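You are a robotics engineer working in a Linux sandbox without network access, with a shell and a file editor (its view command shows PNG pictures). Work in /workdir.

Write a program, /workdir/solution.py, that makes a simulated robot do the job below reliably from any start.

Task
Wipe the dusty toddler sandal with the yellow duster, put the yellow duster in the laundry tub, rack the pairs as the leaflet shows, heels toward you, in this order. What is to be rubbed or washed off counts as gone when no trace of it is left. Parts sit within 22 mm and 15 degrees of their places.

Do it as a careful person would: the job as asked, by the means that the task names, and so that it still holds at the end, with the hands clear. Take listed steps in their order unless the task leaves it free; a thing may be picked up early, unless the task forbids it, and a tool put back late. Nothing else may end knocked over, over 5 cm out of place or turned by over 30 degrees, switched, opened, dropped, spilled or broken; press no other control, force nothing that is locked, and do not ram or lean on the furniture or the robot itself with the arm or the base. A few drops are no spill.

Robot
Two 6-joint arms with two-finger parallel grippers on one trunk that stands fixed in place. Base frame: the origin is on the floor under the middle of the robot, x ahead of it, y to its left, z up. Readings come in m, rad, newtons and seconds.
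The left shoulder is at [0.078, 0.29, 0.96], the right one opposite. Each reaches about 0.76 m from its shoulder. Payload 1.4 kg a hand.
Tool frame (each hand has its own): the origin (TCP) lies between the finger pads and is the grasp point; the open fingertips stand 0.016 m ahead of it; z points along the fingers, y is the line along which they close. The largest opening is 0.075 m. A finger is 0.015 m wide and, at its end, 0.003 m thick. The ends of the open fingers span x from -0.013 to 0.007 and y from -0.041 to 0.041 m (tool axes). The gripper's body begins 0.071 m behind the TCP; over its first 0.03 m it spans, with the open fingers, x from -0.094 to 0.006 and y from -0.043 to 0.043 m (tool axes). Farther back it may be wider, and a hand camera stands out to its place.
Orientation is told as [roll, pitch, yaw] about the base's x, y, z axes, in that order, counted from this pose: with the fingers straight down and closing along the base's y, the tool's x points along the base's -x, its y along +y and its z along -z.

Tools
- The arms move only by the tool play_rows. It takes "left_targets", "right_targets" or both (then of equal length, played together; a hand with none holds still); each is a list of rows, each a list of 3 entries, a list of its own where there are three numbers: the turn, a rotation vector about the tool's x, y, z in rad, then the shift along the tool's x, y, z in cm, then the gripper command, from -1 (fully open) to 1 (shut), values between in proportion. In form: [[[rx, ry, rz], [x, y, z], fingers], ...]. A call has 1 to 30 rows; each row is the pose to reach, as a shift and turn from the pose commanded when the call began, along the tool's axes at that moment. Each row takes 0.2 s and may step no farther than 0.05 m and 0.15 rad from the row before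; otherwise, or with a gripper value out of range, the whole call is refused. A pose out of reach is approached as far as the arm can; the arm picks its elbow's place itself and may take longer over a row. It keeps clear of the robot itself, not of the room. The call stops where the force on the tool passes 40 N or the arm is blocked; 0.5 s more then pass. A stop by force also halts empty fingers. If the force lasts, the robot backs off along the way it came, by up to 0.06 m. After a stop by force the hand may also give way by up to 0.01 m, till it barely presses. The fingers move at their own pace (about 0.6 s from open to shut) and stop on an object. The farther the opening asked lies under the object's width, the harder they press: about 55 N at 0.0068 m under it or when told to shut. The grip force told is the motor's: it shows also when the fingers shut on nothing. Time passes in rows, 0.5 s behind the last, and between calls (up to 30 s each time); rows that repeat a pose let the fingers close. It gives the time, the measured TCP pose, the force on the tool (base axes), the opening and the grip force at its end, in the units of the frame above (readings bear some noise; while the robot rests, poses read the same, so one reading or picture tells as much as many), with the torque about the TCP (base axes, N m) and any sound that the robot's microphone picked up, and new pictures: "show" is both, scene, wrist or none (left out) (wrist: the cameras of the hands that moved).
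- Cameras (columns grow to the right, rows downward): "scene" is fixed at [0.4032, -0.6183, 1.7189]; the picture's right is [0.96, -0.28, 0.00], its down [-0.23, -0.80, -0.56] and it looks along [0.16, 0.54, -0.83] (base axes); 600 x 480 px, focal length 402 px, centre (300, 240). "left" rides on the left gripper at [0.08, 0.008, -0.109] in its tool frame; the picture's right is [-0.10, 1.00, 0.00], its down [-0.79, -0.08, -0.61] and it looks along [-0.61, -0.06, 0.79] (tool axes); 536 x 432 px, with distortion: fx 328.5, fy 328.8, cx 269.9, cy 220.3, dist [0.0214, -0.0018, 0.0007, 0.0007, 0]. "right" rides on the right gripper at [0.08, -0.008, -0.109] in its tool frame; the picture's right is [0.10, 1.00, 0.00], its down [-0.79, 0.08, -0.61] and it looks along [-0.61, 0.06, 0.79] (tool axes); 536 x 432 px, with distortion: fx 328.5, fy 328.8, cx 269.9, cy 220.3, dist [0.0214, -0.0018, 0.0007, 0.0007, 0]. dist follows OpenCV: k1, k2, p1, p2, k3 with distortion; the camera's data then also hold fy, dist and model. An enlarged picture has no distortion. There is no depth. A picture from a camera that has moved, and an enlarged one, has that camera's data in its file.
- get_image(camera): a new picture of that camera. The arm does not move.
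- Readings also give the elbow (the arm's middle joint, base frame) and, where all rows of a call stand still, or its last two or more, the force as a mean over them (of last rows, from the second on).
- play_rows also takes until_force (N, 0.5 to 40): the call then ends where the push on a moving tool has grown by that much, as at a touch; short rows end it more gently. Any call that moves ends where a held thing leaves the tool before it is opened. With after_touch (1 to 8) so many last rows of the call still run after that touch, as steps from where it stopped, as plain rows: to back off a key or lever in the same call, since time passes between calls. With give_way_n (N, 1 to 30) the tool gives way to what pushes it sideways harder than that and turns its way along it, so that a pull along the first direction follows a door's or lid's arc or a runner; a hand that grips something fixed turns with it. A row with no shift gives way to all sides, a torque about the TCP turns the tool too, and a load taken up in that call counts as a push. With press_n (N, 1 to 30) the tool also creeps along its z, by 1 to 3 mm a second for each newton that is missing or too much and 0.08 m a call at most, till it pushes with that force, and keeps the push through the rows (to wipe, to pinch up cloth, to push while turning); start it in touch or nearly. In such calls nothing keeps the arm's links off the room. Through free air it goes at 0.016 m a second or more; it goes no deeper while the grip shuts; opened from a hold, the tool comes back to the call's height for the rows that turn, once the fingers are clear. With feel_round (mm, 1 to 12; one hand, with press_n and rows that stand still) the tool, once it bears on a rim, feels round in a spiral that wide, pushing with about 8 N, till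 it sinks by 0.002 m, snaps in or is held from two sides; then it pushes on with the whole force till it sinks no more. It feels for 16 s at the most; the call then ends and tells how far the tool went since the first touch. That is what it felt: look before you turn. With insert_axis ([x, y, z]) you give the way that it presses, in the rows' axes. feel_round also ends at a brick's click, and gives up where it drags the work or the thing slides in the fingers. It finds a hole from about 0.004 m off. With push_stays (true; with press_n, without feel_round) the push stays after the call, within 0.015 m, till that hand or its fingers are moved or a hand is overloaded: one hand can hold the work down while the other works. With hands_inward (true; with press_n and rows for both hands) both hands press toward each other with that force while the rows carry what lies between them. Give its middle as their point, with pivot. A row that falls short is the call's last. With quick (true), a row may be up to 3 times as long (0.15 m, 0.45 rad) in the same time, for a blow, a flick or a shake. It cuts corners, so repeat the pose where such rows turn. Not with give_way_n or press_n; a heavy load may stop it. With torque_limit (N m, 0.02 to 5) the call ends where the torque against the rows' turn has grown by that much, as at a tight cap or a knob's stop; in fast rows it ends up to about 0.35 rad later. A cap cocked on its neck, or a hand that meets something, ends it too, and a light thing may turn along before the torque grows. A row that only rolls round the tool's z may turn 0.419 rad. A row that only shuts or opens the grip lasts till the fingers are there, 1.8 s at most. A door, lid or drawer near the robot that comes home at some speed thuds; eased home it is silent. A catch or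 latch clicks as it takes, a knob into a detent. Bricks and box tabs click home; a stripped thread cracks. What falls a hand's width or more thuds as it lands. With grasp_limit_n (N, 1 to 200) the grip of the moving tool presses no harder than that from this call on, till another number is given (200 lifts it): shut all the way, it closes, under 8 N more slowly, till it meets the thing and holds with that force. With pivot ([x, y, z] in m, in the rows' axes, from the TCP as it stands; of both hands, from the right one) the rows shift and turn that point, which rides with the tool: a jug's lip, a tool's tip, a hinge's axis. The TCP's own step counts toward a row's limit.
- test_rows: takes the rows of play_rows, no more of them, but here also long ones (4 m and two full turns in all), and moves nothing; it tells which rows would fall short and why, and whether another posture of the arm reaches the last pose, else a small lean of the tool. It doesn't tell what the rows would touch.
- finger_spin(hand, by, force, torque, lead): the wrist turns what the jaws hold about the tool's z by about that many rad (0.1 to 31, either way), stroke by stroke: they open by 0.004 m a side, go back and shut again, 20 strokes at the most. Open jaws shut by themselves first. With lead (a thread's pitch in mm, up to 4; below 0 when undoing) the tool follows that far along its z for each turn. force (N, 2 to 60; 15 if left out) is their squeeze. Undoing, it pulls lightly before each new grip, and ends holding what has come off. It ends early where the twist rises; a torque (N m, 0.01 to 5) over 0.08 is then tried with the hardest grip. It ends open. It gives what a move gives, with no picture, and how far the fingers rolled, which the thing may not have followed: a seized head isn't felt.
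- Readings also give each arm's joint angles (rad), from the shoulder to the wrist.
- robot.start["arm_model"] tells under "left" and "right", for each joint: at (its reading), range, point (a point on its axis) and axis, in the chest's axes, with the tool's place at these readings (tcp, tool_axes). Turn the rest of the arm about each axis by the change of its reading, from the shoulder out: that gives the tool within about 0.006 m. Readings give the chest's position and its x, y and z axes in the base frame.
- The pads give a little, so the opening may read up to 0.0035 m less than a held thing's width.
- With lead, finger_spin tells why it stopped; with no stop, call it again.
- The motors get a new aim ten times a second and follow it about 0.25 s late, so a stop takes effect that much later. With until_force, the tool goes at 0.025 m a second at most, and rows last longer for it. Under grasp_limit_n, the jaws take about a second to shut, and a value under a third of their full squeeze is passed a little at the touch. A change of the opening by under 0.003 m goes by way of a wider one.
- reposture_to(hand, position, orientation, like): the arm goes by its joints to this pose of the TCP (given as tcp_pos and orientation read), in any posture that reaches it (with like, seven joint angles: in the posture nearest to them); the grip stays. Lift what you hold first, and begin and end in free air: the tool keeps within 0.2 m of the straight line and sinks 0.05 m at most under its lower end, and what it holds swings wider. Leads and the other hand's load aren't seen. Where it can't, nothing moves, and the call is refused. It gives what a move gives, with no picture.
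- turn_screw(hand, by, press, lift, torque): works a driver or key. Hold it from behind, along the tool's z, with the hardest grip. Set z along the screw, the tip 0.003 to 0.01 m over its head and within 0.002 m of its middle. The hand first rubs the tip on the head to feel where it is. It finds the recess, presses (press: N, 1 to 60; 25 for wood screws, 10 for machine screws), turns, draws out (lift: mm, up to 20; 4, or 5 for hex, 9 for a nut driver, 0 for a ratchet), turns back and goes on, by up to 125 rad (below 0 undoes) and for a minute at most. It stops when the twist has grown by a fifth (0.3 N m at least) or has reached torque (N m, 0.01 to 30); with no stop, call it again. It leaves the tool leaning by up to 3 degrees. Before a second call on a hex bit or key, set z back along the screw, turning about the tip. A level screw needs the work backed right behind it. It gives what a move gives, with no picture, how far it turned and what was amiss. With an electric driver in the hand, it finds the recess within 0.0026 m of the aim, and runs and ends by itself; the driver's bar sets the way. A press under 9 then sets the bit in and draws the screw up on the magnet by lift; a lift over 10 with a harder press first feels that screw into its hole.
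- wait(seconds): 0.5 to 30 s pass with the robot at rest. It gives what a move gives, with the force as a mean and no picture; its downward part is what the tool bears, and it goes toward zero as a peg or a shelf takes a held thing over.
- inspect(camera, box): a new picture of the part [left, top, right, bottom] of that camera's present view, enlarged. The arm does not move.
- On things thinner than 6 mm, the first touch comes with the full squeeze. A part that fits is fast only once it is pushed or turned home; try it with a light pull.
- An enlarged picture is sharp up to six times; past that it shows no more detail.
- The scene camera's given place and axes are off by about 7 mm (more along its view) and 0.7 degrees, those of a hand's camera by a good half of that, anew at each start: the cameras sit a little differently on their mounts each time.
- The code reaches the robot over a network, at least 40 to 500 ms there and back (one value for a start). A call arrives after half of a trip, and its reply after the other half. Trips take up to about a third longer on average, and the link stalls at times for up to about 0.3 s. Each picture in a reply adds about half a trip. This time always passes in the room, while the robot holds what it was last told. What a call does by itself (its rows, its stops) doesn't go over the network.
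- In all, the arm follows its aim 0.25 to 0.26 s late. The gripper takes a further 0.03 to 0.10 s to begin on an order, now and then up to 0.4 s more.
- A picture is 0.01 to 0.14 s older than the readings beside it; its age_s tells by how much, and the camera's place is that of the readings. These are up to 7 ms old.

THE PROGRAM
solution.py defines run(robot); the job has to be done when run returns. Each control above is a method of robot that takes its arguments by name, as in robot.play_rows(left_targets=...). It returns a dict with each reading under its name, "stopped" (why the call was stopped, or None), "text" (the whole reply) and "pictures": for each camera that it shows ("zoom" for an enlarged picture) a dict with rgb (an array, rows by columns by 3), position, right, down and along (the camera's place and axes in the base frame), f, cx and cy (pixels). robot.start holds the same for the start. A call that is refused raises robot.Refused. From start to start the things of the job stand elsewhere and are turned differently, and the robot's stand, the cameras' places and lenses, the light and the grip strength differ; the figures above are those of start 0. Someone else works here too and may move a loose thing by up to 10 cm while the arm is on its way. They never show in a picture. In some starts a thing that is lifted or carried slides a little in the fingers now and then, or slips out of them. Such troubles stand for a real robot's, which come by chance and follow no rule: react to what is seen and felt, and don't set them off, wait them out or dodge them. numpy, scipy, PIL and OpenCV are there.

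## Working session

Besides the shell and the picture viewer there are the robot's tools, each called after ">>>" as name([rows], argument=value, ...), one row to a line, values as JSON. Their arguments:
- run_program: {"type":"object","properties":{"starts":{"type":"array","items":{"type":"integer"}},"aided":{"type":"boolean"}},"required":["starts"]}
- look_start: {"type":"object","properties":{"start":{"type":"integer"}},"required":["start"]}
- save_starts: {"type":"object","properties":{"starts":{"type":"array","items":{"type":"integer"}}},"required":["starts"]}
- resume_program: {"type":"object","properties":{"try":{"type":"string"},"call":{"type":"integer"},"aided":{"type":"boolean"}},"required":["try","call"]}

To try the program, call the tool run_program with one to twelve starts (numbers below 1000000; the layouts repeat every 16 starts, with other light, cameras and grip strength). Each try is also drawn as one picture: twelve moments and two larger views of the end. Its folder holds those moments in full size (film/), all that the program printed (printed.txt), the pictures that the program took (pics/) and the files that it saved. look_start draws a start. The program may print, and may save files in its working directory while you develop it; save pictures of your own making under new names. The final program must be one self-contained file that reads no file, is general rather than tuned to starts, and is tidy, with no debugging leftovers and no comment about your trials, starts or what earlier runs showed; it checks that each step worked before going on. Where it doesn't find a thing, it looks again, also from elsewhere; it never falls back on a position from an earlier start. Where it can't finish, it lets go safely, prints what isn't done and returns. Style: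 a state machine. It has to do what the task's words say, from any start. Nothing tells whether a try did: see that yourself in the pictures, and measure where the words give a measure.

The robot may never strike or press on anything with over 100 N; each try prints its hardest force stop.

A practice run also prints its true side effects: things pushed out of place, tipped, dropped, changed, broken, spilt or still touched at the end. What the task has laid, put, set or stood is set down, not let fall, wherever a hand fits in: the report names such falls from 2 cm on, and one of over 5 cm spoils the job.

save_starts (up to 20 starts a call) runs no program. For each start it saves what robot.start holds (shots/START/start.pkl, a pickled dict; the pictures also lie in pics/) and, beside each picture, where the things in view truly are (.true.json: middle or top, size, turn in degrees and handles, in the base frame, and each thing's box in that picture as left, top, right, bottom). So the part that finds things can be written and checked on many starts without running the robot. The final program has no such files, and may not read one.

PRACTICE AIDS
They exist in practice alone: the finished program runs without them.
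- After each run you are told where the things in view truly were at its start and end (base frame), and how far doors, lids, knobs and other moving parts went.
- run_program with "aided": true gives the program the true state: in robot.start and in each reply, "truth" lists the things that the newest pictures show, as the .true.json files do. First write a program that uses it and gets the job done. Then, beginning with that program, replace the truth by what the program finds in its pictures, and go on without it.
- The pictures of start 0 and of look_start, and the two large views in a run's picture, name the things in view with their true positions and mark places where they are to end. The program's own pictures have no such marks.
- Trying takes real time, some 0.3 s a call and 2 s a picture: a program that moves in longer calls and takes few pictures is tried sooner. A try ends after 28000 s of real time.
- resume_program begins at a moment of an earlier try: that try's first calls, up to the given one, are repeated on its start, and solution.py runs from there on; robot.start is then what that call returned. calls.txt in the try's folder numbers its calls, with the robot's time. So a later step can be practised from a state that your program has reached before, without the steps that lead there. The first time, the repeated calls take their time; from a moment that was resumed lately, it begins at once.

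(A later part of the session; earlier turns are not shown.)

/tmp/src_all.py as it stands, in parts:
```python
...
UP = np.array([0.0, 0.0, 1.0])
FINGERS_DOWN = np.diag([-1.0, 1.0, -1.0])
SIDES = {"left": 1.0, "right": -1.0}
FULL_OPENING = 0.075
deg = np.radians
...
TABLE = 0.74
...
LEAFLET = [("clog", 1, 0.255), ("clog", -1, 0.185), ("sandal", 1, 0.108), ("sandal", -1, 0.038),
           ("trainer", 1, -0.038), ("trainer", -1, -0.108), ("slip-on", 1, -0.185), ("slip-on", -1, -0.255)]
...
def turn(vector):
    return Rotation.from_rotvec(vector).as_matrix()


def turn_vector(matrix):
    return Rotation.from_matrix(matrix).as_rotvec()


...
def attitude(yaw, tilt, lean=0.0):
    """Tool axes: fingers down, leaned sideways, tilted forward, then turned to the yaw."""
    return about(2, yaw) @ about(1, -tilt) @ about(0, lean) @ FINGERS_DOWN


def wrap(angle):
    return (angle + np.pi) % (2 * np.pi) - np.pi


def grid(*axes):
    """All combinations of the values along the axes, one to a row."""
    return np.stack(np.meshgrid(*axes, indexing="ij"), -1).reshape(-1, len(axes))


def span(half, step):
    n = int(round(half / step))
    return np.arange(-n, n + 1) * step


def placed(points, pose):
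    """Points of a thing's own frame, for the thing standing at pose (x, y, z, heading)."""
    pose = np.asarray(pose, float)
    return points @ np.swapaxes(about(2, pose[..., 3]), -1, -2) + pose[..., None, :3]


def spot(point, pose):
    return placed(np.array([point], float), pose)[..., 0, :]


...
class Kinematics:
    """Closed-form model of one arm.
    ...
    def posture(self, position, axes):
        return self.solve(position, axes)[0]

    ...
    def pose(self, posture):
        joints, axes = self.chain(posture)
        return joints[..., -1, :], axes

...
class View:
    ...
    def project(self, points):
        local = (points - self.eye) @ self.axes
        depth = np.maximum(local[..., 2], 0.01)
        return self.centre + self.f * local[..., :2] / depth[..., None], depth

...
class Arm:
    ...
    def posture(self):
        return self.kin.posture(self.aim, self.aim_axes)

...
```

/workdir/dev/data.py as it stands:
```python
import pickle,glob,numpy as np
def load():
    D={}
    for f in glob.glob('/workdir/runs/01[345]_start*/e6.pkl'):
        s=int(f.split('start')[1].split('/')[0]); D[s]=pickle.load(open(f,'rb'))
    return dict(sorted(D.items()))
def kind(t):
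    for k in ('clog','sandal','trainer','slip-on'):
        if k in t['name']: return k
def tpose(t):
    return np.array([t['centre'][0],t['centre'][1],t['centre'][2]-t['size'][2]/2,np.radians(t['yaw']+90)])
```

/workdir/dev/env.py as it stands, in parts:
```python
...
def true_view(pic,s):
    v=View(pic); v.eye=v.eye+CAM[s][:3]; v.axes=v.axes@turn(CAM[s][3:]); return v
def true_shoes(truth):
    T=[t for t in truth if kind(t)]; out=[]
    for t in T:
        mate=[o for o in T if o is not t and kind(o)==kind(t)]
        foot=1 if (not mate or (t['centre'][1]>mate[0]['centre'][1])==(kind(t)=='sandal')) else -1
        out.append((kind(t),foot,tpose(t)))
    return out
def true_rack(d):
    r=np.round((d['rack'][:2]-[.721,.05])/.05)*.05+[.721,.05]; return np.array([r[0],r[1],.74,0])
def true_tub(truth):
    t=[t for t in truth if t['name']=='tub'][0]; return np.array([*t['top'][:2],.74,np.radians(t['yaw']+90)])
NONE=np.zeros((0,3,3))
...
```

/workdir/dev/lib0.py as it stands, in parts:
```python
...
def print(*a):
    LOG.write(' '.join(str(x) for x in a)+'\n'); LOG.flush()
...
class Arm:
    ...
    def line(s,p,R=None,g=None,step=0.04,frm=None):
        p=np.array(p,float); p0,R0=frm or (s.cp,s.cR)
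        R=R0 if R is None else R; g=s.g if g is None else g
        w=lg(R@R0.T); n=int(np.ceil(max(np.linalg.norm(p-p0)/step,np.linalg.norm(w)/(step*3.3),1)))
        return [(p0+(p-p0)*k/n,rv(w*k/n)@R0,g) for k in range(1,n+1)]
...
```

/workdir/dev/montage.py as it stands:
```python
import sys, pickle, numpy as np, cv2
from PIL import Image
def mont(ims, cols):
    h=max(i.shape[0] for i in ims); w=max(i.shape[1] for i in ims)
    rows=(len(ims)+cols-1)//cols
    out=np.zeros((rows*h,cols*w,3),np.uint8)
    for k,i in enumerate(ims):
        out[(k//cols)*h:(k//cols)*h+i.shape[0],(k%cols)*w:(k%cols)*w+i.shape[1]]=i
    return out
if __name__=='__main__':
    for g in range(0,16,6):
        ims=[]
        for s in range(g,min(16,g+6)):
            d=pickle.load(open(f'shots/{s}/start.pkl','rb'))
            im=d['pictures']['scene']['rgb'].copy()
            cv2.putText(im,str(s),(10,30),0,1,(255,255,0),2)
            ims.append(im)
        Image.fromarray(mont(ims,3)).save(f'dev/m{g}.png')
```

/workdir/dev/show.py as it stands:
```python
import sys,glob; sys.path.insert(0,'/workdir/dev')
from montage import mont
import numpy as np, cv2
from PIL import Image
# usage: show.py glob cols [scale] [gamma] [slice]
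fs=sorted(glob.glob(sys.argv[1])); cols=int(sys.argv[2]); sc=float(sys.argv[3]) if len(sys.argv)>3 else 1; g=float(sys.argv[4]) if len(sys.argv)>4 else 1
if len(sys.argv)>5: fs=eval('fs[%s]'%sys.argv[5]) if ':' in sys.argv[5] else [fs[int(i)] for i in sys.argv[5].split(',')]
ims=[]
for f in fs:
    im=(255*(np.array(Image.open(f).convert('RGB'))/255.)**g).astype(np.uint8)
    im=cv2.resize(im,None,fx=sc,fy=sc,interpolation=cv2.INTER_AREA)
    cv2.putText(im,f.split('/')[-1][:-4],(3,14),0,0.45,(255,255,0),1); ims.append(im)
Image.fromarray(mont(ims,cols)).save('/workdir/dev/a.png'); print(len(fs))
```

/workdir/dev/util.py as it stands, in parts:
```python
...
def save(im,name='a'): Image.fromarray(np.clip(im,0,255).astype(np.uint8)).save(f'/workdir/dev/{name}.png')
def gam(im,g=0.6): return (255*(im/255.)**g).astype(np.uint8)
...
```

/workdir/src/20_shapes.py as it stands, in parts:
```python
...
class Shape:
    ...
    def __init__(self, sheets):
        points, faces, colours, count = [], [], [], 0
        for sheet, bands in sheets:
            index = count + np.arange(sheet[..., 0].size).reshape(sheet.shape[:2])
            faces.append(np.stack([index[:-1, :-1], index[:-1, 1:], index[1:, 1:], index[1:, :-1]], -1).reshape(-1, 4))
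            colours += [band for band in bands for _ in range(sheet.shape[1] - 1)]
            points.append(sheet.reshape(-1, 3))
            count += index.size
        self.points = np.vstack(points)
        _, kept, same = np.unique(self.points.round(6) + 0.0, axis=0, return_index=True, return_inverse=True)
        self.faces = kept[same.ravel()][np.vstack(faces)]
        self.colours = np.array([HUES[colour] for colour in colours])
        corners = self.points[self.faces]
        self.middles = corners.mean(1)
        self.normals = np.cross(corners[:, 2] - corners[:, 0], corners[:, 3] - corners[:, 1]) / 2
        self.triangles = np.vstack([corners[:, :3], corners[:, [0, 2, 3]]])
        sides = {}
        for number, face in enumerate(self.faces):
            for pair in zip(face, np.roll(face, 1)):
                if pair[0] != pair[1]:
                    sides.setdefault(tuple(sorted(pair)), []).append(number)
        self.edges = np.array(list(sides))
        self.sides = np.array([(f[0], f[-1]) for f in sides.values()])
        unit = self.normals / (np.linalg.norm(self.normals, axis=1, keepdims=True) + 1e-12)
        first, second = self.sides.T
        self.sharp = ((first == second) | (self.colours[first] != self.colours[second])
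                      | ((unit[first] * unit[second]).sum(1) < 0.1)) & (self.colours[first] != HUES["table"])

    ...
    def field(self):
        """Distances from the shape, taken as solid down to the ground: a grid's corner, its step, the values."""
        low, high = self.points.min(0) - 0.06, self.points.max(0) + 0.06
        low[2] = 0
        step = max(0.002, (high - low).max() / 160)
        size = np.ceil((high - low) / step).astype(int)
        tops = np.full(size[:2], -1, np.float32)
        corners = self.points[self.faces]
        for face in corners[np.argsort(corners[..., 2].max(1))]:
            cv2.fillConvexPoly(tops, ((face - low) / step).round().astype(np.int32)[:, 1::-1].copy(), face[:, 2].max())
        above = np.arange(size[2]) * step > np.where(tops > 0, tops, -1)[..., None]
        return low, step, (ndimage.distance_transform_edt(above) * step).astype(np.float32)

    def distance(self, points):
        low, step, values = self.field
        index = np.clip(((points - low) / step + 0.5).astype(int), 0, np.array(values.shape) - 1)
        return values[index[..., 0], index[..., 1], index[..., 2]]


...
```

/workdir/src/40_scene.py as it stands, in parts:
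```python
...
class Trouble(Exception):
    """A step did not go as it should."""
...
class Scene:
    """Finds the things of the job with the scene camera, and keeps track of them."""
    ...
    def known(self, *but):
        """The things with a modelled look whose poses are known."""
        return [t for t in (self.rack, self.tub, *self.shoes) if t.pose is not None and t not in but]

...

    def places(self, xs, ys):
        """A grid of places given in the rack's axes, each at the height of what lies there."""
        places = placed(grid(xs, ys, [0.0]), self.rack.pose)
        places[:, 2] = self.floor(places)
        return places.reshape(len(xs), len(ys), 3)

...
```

```bash
cd /workdir; cat > src/50_arm.py <<'E'
# ---------------------------------------------------------------- moving an arm

class Arm:
    """Plays tool paths and keeps the latest readings. All poses are as the scene camera has them.

    `offset` and `skew` lead there from the poses that the robot reads; `correct` brings them up to date.
    """

    def __init__(self, robot, side):
        self.robot, self.side = robot, side
        self.kin = Kinematics(robot.start["arm_model"][side], np.array(robot.start["chest position"]))
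        self.offset, self.skew, self.mount = np.zeros(3), np.eye(3), None
        self.read(robot.start)
        self.aim, self.aim_axes, self.opening = self.position, self.axes, self.width
        self.rest = self.kin.pose(np.array([SIDES[side] * 1.15, 1.5, 1.6, 1.45, 0.0, 0.0]))

    def read(self, reply):
        self.position = reply[self.side + "_tcp_pos"] + self.offset
        self.axes = self.skew @ Rotation.from_euler("xyz", reply[self.side + "_orientation"]).as_matrix() @ FINGERS_DOWN
        self.width = reply[self.side + "_gripper_width"]
        self.squeeze = reply[self.side + "_gripper_force"]

    def correct(self, sway):
        """The hand turns out to be shifted by sway[:3] and turned by sway[3:] from where it was taken to be."""
        shift, tip = sway[:3], turn(sway[3:])
        self.offset, self.position, self.aim = self.offset + shift, self.position + shift, self.aim + shift
        self.skew, self.axes, self.aim_axes = tip @ self.skew, tip @ self.axes, tip @ self.aim_axes

    def slack(self, positions, axes):
        return self.kin.slack(positions - self.offset, self.skew.T @ axes)

    def sweep(self, start, end, end_axes):
        """The tool's poses from `start`, turned as it is now, to the end pose, all joints moving evenly."""
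        positions, axes = self.kin.sweep(self.kin.posture(start - self.offset, self.skew.T @ self.aim_axes),
                                         self.kin.posture(end - self.offset, self.skew.T @ end_axes))
        return positions + self.offset, self.skew @ axes

    def follow(self, positions, axes, step=0.04, dwell=0, **options):
        """Pass through the poses in rows of about `step` metres, then stand for `dwell` rows."""
        positions = np.vstack([self.aim, positions])
        turns = Rotation.from_matrix(np.concatenate([self.aim_axes[None], axes]))
        legs = (turns[:-1].inv() * turns[1:]).as_rotvec()
        cost = np.maximum(np.linalg.norm(np.diff(positions, axis=0), axis=1) / step,
                          np.linalg.norm(legs, axis=1) / min(0.14, 5 * step))
        marks = np.r_[0, np.cumsum(cost + 1e-9)]
        count = max(1, int(np.ceil(marks[-1] - 1e-6)))
        where = np.interp(np.linspace(0, marks[-1], count + 1)[1:], marks, np.arange(len(marks)))
        where = np.r_[where, [where[-1]] * dwell]
        leg = np.minimum(where.astype(int), len(legs) - 1)
        part = (where - leg)[:, None]
        positions = positions[leg] + part * (positions[leg + 1] - positions[leg])
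        axes = (turns[leg] * Rotation.from_rotvec(part * legs[leg])).as_matrix()
        for first in range(0, len(where), 30):
            self.play(positions[first:first + 30], axes[first:first + 30], options)

    def play(self, positions, axes, options):
        fingers = float(np.clip(1 - 2 * self.opening / FULL_OPENING, -1, 1))
        shifts = 100 * (positions - self.aim) @ self.skew.T @ self.aim_axes
        turns = turn_vector(self.aim_axes.T @ axes)
        rows = [[by.tolist(), shift.tolist(), fingers] for by, shift in zip(turns, shifts)]
        reply = self.robot.play_rows(**{self.side + "_targets": rows}, **options)
        self.read(reply)
        self.aim, self.aim_axes = positions[-1], axes[-1]
        if reply["stopped"] or "out of reach" in reply["text"]:
            self.aim, self.aim_axes = self.position, self.axes
            raise Trouble(f"the {self.side} hand was stopped: {reply['stopped'] or 'out of reach'}")

    def move(self, position, axes=None, **options):
        self.follow(np.array([position]), np.array([self.aim_axes if axes is None else axes]), **options)

    def shift(self, by, **options):
        self.move(self.aim + by, **options)

    def grip(self, opening, **options):
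        self.opening = opening
        self.shift(np.zeros(3), dwell=2, **options)

    def settle(self, position, axes, within=0.002, tries=3):
        """Make up for what the soft joints lag, in free air. Tells how far off the tool stays."""
        for _ in range(tries):
            miss, twist = position - self.position, turn_vector(axes @ self.axes.T)
            if np.linalg.norm(miss) < within and np.linalg.norm(twist) < 12 * within:
                break
            self.move(self.aim + miss, turn(twist) @ self.aim_axes)
        return np.linalg.norm(position - self.position)


E
cat > src/60_plan.py <<'E'
# ---------------------------------------------------------------- planning

NARROW_OPENING = 0.061
WANTED_ROOM = 0.012

# A way to hold a shoe: so far along it, tilted so, and with the hand's camera at the heel (0) or the toe (pi).
Grasp = namedtuple("Grasp", "arm station tilt facing")
Move = namedtuple("Move", "shoe grasp target cost")


def hand_balls(opening):
    """The outside of a hand, as balls (x, y, z, radius in tool axes): fingers first, then body, wrist and camera."""
    finger = np.array([(5, 3, 16), (-7, 3, 16), (7, 5, 0), (-20, 4, 0), (7, 9, -15), (-32, 5, -15), (7, 14, -30),
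                       (-45, 6, -30), (7, 23, -51), (-30, 16, -51), (-68, 8, -44), (-90, 8, -58), (7, 34, -60)]) / 1000
    finger = np.c_[finger + [0, opening / 2, 0], np.zeros(len(finger))]
    rest = np.array([(-10, 27, -85, 17), (-10, -27, -85, 17), (-78, 27, -85, 17), (-78, -27, -85, 17),
                     (-44, 0, -166, 50), (40, 0, -130, 12), (89, 8, -121, 20), (89, -8, -121, 20)]) / 1000
    return np.vstack([finger, finger * [1, -1, 1, 1], rest])


def room(balls, positions, axes, obstacles, lowest=TABLE):
    """How far the balls keep from the table and the obstacles at these tool poses, ignoring what is below `lowest`."""
    points = positions[:, None] + balls[:, :3] @ np.swapaxes(axes, 1, 2)
    points[..., 2] = np.maximum(points[..., 2], np.reshape(lowest, (-1, 1)))
    least = (points[..., 2] - TABLE - balls[:, 3]).min(1)
    for thing in obstacles:
        near = np.linalg.norm(positions - thing.pose[:3], axis=1) < thing.shape.radius + 0.22
        distances = thing.distance(points[near])
        distances = np.where(distances > 0.055, 1.0, distances - balls[:, 3])
        least[near] = np.minimum(least[near], distances.min(1, initial=1.0))
    return least


def strain(arm, positions, axes, lift=0.06):
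    """A cost for tool poses near the limits of an arm; infinite where it could not also lift or aim a bit farther."""
    outward = (positions - arm.kin.base) * [1, 1, 0]
    outward *= 0.008 / np.linalg.norm(outward, axis=-1, keepdims=True)
    slack = np.minimum(arm.slack(positions + outward - 0.008 * UP, axes), arm.slack(positions + lift * UP, axes))
    return np.where(slack > 0.03, 3 * np.maximum(0.3 - slack, 0) ** 2, np.inf)


def crowding(distance):
    """A cost for coming this near to something."""
    return np.where(distance > 0.0015, 1.5 * np.maximum(1 - distance / WANTED_ROOM, 0) ** 2, np.inf)


def tool_poses(shoe, grasp, poses):
    """Where the tool is when it holds the shoe standing at these poses."""
    return (spot((grasp.station, 0, shoe.kind.grip_height), poses),
            attitude(np.asarray(poses)[..., 3] + grasp.facing, grasp.tilt))


class Planner:
    """Chooses how to get a shoe to its place: at once, or by setting it down and taking it anew on the way."""

    def __init__(self, scene, arms):
        self.scene = scene
        self.grasps = [Grasp(arm, station, tilt, facing) for arm in arms for station in (-0.04, -0.05)
                       for tilt in deg(np.arange(-12, 61, 3)) for facing in (0.0, np.pi)]

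    def costs(self, shoe, poses, obstacles):
        """The cost of each grasp (rows) on the shoe at each pose (columns)."""
        table, balls = np.zeros((len(self.grasps), len(poses))), hand_balls(NARROW_OPENING)
        for row, grasp in zip(table, self.grasps):
            positions, axes = tool_poses(shoe, grasp, poses)
            row += strain(grasp.arm, positions, axes) + 0.1 * abs(grasp.tilt) + 8 * abs(grasp.station + 0.04)
            able = np.isfinite(row)
            if able.any():
                row[able] += crowding(room(balls, positions[able], axes[able], obstacles, poses[able, 2] + WANTED_ROOM))
        return table + 0.5

    def free_poses(self, shoe, obstacles):
        """Poses on the table at which the shoe would stand clear of all else."""
        poses = grid(np.arange(-0.23, 0.03, 0.02), span(0.6, 0.02), [0.0], deg(np.arange(0, 360, 15)))
        poses[:, :3] = placed(poses[:, :3], self.scene.rack.pose)
        poses = poses[self.scene.on_table(placed(grid([-0.05, 0.05], [-0.015, 0.015], [0.0]), poses)).all(1)]
        balls = np.c_[grid(span(0.045, 0.0225), [0], [0.06]), np.full(5, 0.03)] - [0, 0, 0.06, 0]
        points = placed(balls[:, :3], poses)
        for thing in obstacles:
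            clear = (thing.distance(points) - balls[:, 3]).min(1) > WANTED_ROOM
            poses, points = poses[clear], points[clear]
        return poses

    def first_move(self, shoe, *ignored):
        """The first move of the cheapest way to the shoe's place, with the cost of the whole way."""
        obstacles, goal = self.scene.obstacles(shoe, *ignored), self.scene.goal(shoe)
        take, give = self.costs(shoe, np.array([shoe.pose, goal]), obstacles).T
        best = Move(shoe, self.grasps[(take + give).argmin()], goal, (take + give).min())
        if best.cost > take.min() + give.min() + 1:
            stops = self.free_poses(shoe, obstacles)
            there = self.costs(shoe, stops, obstacles)
            onward = give
            for _ in range(3):
                to_stop = there + (there + onward[:, None]).min(0, initial=np.inf)
                onward = np.minimum(give, to_stop.min(1, initial=np.inf))
            number = (take + onward).argmin()
            if take[number] + onward[number] < best.cost:
                best = Move(shoe, self.grasps[number], stops[to_stop[number].argmin()], take[number] + onward[number])
        return best


E
python3 - <<'E'
import re
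p='/workdir/src/20_shapes.py'; s=open(p).read()
s=s.replace("""        self.points = np.vstack(points)
""","""        self.points = np.vstack(points)
        self.radius = np.linalg.norm(self.points, axis=1).max()
""")
s=s.replace("step = max(0.002, (high - low).max() / 160)","step = max(0.002, (high - low).max() / 240)")
open(p,'w').write(s)
p='/workdir/src/40_scene.py'; s=open(p).read()
s=s.replace('''    def places(self, xs, ys):''','''    def on_table(self, points):
        """Which of the points lie among the places where things stood at first, and so surely over the table."""
        sides = np.roll(self.ground, -1, 0) - self.ground
        arms = points[..., None, :2] - self.ground
        return (sides[:, 0] * arms[..., 1] - sides[:, 1] * arms[..., 0] >= 0).all(-1)

    def places(self, xs, ys):''')
open(p,'w').write(s)
E
cat > dev/t_plan.py <<'E'
UPTO='7'
exec(open('/workdir/dev/env.py').read())
import time
D=load()
class Fake: pass
sc=None
for s in eval(sys.argv[1]):
    d=D[s]; f=Fake(); f.start=pickle.load(open(f'/workdir/shots/{s}/start.pkl','rb'))
    if sc is None: sc=Scene(f)
    arms=[Arm(f,h) for h in SIDES]; pl=Planner(sc,arms)
    sc.rack.pose=true_rack(d); sc.tub.pose=true_tub(d['truth']); sc.leaflet.pose=np.r_[spot((0.225,0,0),sc.rack.pose),0]
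    TS={(k,f):p for k,f,p in true_shoes(d['truth'])}
    for sh,(k,ft,_) in zip(sc.shoes,LEAFLET): sh.pose=TS[k,ft]
    feet=[placed(t.shape.points*.9,t.pose)[:,:2] for t in sc.known()]+[(sc.rack.pose[:2]+[0,.42])[None]]
    sc.ground=cv2.convexHull(np.vstack(feet).astype(np.float32))[:,0]
    t0=time.time(); line=[]; n=0
    for sh in sc.shoes:
        for i in range(5):
            m=pl.first_move(sh); g=m.grasp
            if not np.isfinite(m.cost): line.append(sh.name+' NONE'); sh.pose=sc.goal(sh); break
            P=np.array([sh.pose,m.target]); r=room(hand_balls(NARROW_OPENING),*tool_poses(sh,g,P),sc.obstacles(sh),P[:,2]+.03); sl=g.arm.slack(*tool_poses(sh,g,P))
            done=m.target[2]>.75; n+=1
            if not done or r.min()<.009 or sl.min()<.2 or i: line.append(f"{sh.name[0]}{sh.name.split()[1][:2]}:{g.arm.side[0]}{np.degrees(g.tilt):.0f}{'f' if g.facing else ''}{'*' if g.station<-.045 else ''} r{r[0]*1000:.0f}/{r[1]*1000:.0f} s{sl.min():.2f}"+('' if done else f" >({m.target[0]:.2f},{m.target[1]:.2f},{np.degrees(wrap(m.target[3])):.0f})"))
            sh.pose=m.target
            if done: break
    print(s,n,f'{time.time()-t0:.0f}s',' | '.join(line),flush=True)
E
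OMP_NUM_THREADS=1 python3 dev/t_plan.py 'range(16)'
```

```text
0 12 12s rsa:r21f r30/30 s0.47 >(0.49,-0.11,-75) | rsa:l48 r11/16 s0.36 | ltr:r0 r30/30 s0.34 >(0.49,-0.11,-75) | ltr:l57 r11/10 s0.24 | rtr:l0 r30/30 s0.42 >(0.49,0.15,75) | rtr:r54 r19/10 s0.42 | lsl:r21f r30/30 s0.37 >(0.49,-0.23,90) | lsl:r45 r30/14 s0.31
1 11 8s rcl:l21f r30/23 s0.37 >(0.49,0.23,-90) | rcl:l39 r13/11 s0.37 | rtr:l0 r30/30 s0.51 >(0.49,0.09,60) | rtr:r54 r13/10 s0.42 | lsl:r0f r30/30 s0.35 >(0.49,-0.33,-75) | lsl:r45 r30/14 s0.42
2 12 12s rcl:l0 r30/26 s0.37 >(0.51,0.21,0) | rcl:l39 r30/11 s0.41 | ltr:r0 r30/30 s0.51 >(0.49,-0.25,-75) | ltr:l57 r11/10 s0.25 | rtr:l0 r30/30 s0.38 >(0.49,0.13,75) | rtr:r54 r19/10 s0.42 | rsl:l33f r30/30 s0.49 >(0.49,-0.03,105) | rsl:r42 r30/10 s0.49
3 11 11s ltr:r0 r30/30 s0.55 >(0.49,-0.23,-75) | ltr:l57 r11/12 s0.24 | rtr:l0 r30/18 s0.56 >(0.49,0.11,0) | rtr:r54 r17/10 s0.42 | lsl:r-12 r26/30 s0.20 >(0.49,-0.23,-60) | lsl:r45 r30/14 s0.42
4 12 8s rcl:l0 r30/30 s0.57 >(0.49,0.43,0) | rcl:l39 r30/11 s0.41 | rsa:r0 r30/30 s0.36 >(0.51,-0.15,-75) | rsa:l48 r11/16 s0.35 | ltr:r3 r30/30 s0.42 >(0.51,-0.15,-75) | ltr:l57 r11/10 s0.24 | rtr:l0 r30/30 s0.34 >(0.49,0.11,75) | rtr:r54 r18/10 s0.42
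5 11 7s rsa:r15f r30/24 s0.43 >(0.49,-0.11,-90) | rsa:l48 r11/16 s0.36 | ltr:r0 r30/30 s0.53 >(0.49,-0.23,-75) | ltr:l57 r11/8 s0.24 | rtr:l0 r30/27 s0.56 >(0.49,0.11,45) | rtr:r54 r14/10 s0.42 | lsl:r42 r30/14 s0.05
6 10 4s rcl:l0 r30/30 s0.49 >(0.51,0.43,75) | rcl:l39 r18/11 s0.41 | rtr:l0 r30/30 s0.34 >(0.49,0.11,75) | rtr:r54 r19/10 s0.42
7 11 7s rcl:l27f r30/30 s0.20 >(0.53,0.43,90) | rcl:l39 r13/11 s0.41 | ltr:r0 r30/30 s0.34 >(0.49,-0.11,-75) | ltr:l57 r11/10 s0.24 | rtr:l0 r30/30 s0.60 >(0.49,0.13,60) | rtr:r54 r19/10 s0.42 | lsl:r45 r30/14 s0.08
8 11 8s rcl:l0 r30/30 s0.21 >(0.49,0.21,60) | rcl:l39 r27/11 s0.41 | ltr:r0 r30/30 s0.55 >(0.49,-0.25,-75) | ltr:l57 r11/8 s0.24 | rtr:l0 r30/30 s0.38 >(0.49,0.13,75) | rtr:r54 r16/10 s0.42
9 12 11s rcl:l0 r30/29 s0.52 >(0.51,0.19,0) | rcl:l39 r27/11 s0.41 | ltr:r0 r30/30 s0.47 >(0.49,-0.17,-75) | ltr:l57 r11/12 s0.24 | rtr:l0 r30/30 s0.31 >(0.49,0.09,75) | rtr:r54 r19/10 s0.42 | lsl:r15f r30/30 s0.42 >(0.49,-0.23,90) | lsl:r45 r30/14 s0.31
10 12 16s rcl:l9f r30/14 s0.42 >(0.46,0.38,90) | rcl:l30 r27/13 s0.46 | rtr:l0 r30/30 s0.50 >(0.44,0.08,60) | rtr:r36 r30/10 s0.44 | lsl:r18f r30/30 s0.35 >(0.44,-0.28,-75) | lsl:r30 r30/13 s0.45 | rsl:r24f r16/30 s0.41 >(0.44,-0.26,90) | rsl:r30 r30/10 s0.35
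11 11 13s rsa:r0 r30/30 s0.34 >(0.39,0.01,75) | rsa:r36 r15/16 s0.46 | rtr:l0f r30/22 s0.53 >(0.39,0.01,75) | rtr:r36 r28/10 s0.97 | rsl:r12f r15/30 s0.46 >(0.39,-0.27,-75) | rsl:r18 r30/10 s0.51
12 12 10s rsa:r15f r20/15 s0.37 >(0.51,-0.11,-90) | rsa:l48 r11/16 s0.36 | ltr:r0 r30/30 s0.50 >(0.49,-0.25,-75) | ltr:l57 r11/10 s0.24 | rtr:l0 r30/30 s0.34 >(0.49,0.11,75) | rtr:r54 r17/10 s0.42 | lsl:r12f r30/30 s0.41 >(0.49,-0.33,75) | lsl:r45 r30/14 s0.34
13 11 12s rtr:l0 r30/28 s0.62 >(0.46,0.08,45) | rtr:r36 r24/10 s0.44 | lsl:r-12 r30/30 s0.26 >(0.44,-0.26,90) | lsl:r30 r30/13 s0.35 | rsl:r18f r14/30 s0.46 >(0.44,-0.26,90) | rsl:r30 r30/10 s0.35
14 10 9s rtr:l0 r30/30 s0.42 >(0.44,0.04,60) | rtr:r36 r27/10 s0.44 | rsl:r21f r17/30 s0.32 >(0.44,-0.28,-75) | rsl:r30 r30/10 s0.47
15 12 11s rcl:l0f r30/30 s0.29 >(0.53,0.43,-60) | rcl:l39 r30/11 s0.41 | ltr:r0 r30/30 s0.55 >(0.49,-0.21,-75) | ltr:l57 r11/10 s0.24 | rtr:l0 r30/30 s0.56 >(0.49,0.15,60) | rtr:r54 r19/10 s0.42 | lsl:r12f r30/30 s0.36 >(0.49,-0.29,-75) | lsl:r45 r30/14 s0.41
```

```bash
cd /workdir
cat dev/e2.py; echo ------; cat dev/e4.py; ls runs/008_start6 runs/011_start6 runs/011_start6/pics; sed -n 1,30p runs/008_start6/calls.txt | cut -c1-200
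```

```text
def run(robot):
    A={h:Arm(robot,h) for h in('left','right')}
    cam=robot.start['pictures']['scene']; a=A['left']; out=[]
    a.go([0.45,0.3,0.95],ori(0,20))
    for p,R,g in (([0.62,0.25,0.93],ori(0,45),-1),([0.62,0.25,0.93],ori(0,45),1),([0.5,0.3,0.9],ori(0,10),-1),([0.48,0.3,0.9],ori(80,0),-1),([0.48,0.3,0.9],ori(-80,0),1)):
        d=a.go(p,R,g,hold=3)
        out.append((d,zoom(robot,cam,a.p-0.07*a.R[:,2],200)))
    pickle.dump(out,open('e2.pkl','wb'))
------
def run(robot):
    d0=robot.get_image(camera='scene'); cam=d0['pictures']['scene']
    d=robot.wait(seconds=0.5); robot.start=d
    a=Arm(robot,'left'); a.g=1; a.cp=np.array([0.4853,0.1153,0.9]); a.cR=ori(-15,14)
    def frame(d):
        s=things(d,'dusty')[0]
        sc=np.array(s['centre']); ya=np.radians(s['yaw']+90); u=np.array([np.cos(ya),np.sin(ya),0]); v=np.array([-u[1],u[0],0])
        sc[2]=0
        return sc,u,v,s
    sc,u,v,s=frame(d0)
    Z=np.array([0,0,1.])
    def look():
        a.go([0.33,0.42,0.93],ori(10,5),step=0.045,hold=0)
        zoom(robot,cam,sc+0.76*Z,80)
    R=ori(-7,5)
    P=a.line(sc-0.15*u+0.9*Z,R); P+=a.line(sc-0.15*u+0.80*Z,frm=P[-1][:2]); P+=a.line(sc-0.035*u+0.80*Z,frm=P[-1][:2],step=0.025)
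    a.play(P)
    d=a.go(sc-0.035*u+0.768*Z,step=0.01,hold=1,log='down',show='wrist')
    for k in range(12):
        sc,u,v,s=frame(d)
        d=a.go(sc+(-0.035+(0.03 if k%2 else -0.03))*u+0.768*Z,step=0.02,hold=0,log='wipe')
        sc,u,v,s=frame(d)
        print('   tip',round(1000*(a.p-sc)@u),round(1000*(a.p-sc)@v),s['centre'],s['yaw'],s['tilt'])
    zoom(robot,cam,a.p,110)
    a.go(a.cp+[0,0,0.14],ori(-7,12))
    look()
runs/008_start6:
calls.txt
film
film.png
log.txt
pics
printed.txt
solution.py

runs/011_start6:
calls.txt
film
film.png
log.txt
pics
printed.txt
solution.py

runs/011_start6/pics:
020_zoom.json
020_zoom.png
021_scene.json
021_scene.png
024_left.json
024_left.png
041_zoom.json
041_zoom.png
044_zoom.json
044_zoom.png
1 2.1 s play_rows
2 5.0 s play_rows
3 7.2 s play_rows
4 8.8 s play_rows
5 10.1 s play_rows
6 11.5 s play_rows
7 12.9 s play_rows
8 14.3 s play_rows
9 14.7 s get_image
10 16.6 s play_rows
11 17.1 s inspect
12 19.3 s play_rows
13 19.7 s inspect
14 23.3 s play_rows
15 23.8 s inspect
```

```bash
cd /workdir; cat > /tmp/l.py <<'E'
UPTO='6'
exec(open('/workdir/dev/env.py').read())
D=load()
ims=[]
for s,d in D.items():
    t=[t for t in d['truth'] if 'duster' in t['name']][0]; v=true_view(d['halves'][0],s)
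    r=true_rack(d); c=r[:3]+[0,.40,0.012]
    A,B=np.meshgrid(np.arange(.11,-.11,-.001),np.arange(.12,-.12,-.001),indexing='ij')
    m=v.project(c+np.stack([A,B,0*A],-1))[0].astype(np.float32)
    ims.append(gam(cv2.remap(v.rgb,m[...,0],m[...,1],cv2.INTER_CUBIC),.8)); print(s,np.array(t['centre'])-r[:3],t['top_z'],end='; ')
save(mont(ims,6))
E
python3 /tmp/l.py
```

```text
0 [0.011 0.399 0.011] 0.773; 1 [0.011 0.399 0.011] 0.773; 2 [0.011 0.399 0.011] 0.773; 3 [0.011 0.399 0.011] 0.773; 4 [0.011 0.399 0.011] 0.773; 5 [0.011 0.399 0.011] 0.773; 6 [0.011 0.399 0.011] 0.773; 7 [0.011 0.399 0.011] 0.773; 8 [0.011 0.399 0.011] 0.773; 9 [0.011 0.399 0.011] 0.773; 10 [0.011 0.399 0.011] 0.773; 11 [0.011 0.399 0.011] 0.773; 12 [0.011 0.399 0.011] 0.773; 13 [0.011 0.399 0.011] 0.773; 14 [0.011 0.399 0.011] 0.773; 15 [0.011 0.399 0.011] 0.773; 
```

View /workdir/dev/a.png

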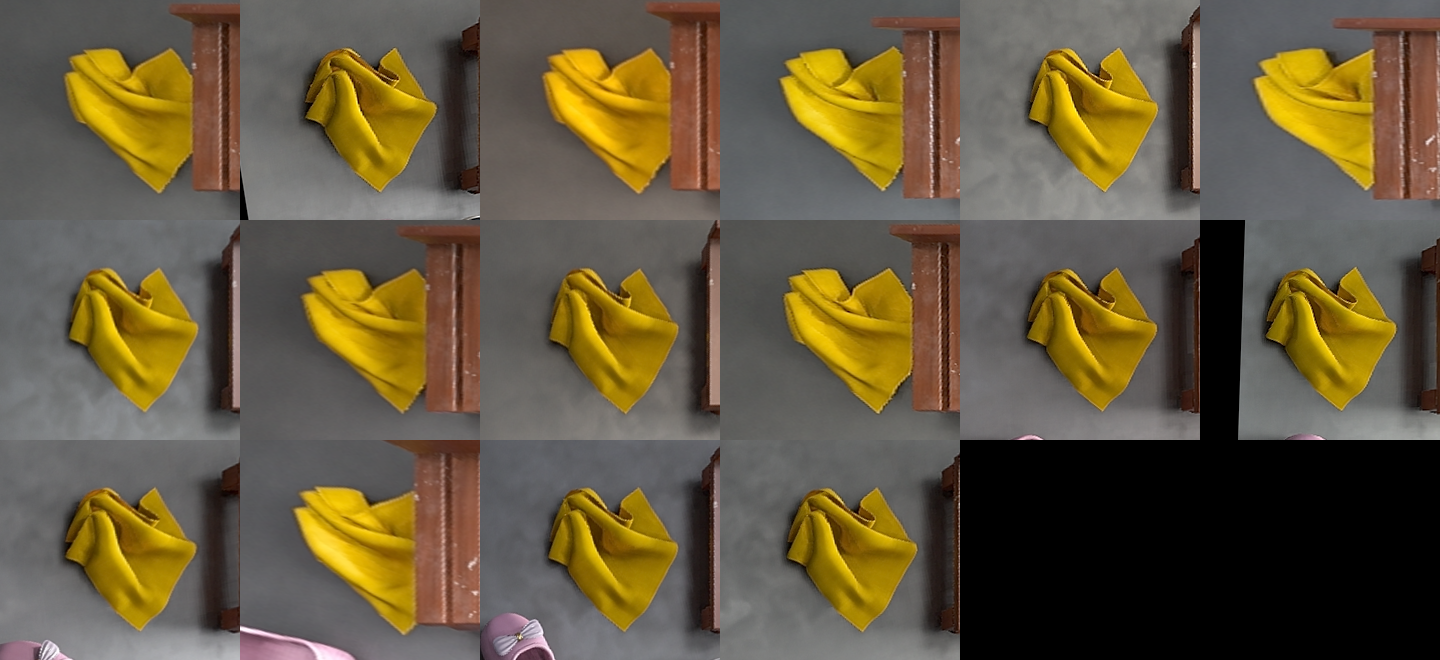

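```bash
cd /workdir; df -h . | tail -1; python3 - <<'E'
import sys; sys.path.insert(0,'dev')
from data import *
D=load()
for s,d in D.items():
    c=d['scene']; print(s,np.round(c['position'],2),np.round(c['along'],2),round(c['f']),c['rgb'].shape)
E
python3 dev/show.py 'runs/01[45]_start*/pics/*_scene.png' 4 0.6 0.8 '0,3,5,7,8,9,11,13'; ls runs/014_start2/pics
```

```text
/dev/vda        252G  2.0G   80G   3% /
0 [ 0.4  -0.62  1.72] [ 0.16  0.54 -0.83] 402 (480, 600, 3)
1 [0.4  1.11 1.68] [ 0.12 -0.78 -0.62] 630 (480, 600, 3)
2 [ 0.38 -0.63  1.7 ] [ 0.19  0.57 -0.8 ] 426 (480, 600, 3)
3 [ 0.67 -0.75  1.58] [-0.14  0.65 -0.75] 420 (480, 600, 3)
4 [0.43 0.71 1.66] [ 0.11 -0.6  -0.79] 396 (480, 600, 3)
5 [ 0.7  -0.83  1.46] [-0.1   0.75 -0.66] 445 (480, 600, 3)
6 [0.39 0.7  1.68] [ 0.15 -0.58 -0.8 ] 404 (480, 600, 3)
7 [ 0.47 -0.72  1.61] [ 0.08  0.64 -0.76] 412 (480, 600, 3)
8 [0.14 0.73 2.05] [ 0.34 -0.44 -0.83] 565 (480, 600, 3)
9 [ 0.42 -0.58  1.72] [ 0.14  0.54 -0.83] 418 (480, 600, 3)
10 [0.48 0.8  1.56] [ 0.03 -0.7  -0.71] 419 (480, 600, 3)
11 [0.48 0.75 1.44] [-0.02 -0.78 -0.62] 468 (480, 600, 3)
12 [0.51 0.95 1.45] [ 0.09 -0.78 -0.62] 457 (480, 600, 3)
13 [ 0.26 -0.83  1.48] [ 0.32  0.69 -0.65] 459 (480, 600, 3)
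14 [0.37 0.69 1.65] [ 0.15 -0.6  -0.79] 400 (480, 600, 3)
15 [0.47 0.84 1.58] [ 0.12 -0.67 -0.73] 410 (480, 600, 3)
8
000_left.json
000_left.png
000_right.json
000_right.png
000_scene.json
000_scene.png
004_scene.json
004_scene.png
005_zoom.json
005_zoom.png
006_zoom.json
006_zoom.png
007_zoom.json
007_zoom.png
008_zoom.json
008_zoom.png
009_zoom.json
009_zoom.png
010_zoom.json
010_zoom.png
011_zoom.json
011_zoom.png
012_zoom.json
012_zoom.png
013_zoom.json
013_zoom.png
014_zoom.json
014_zoom.png
017_left.json
017_left.png
020_left.json
020_left.png
024_left.json
024_left.png
028_left.json
028_left.png
033_right.json
033_right.png
037_right.json
037_right.png
041_right.json
041_right.png
044_right.json
044_right.png
```

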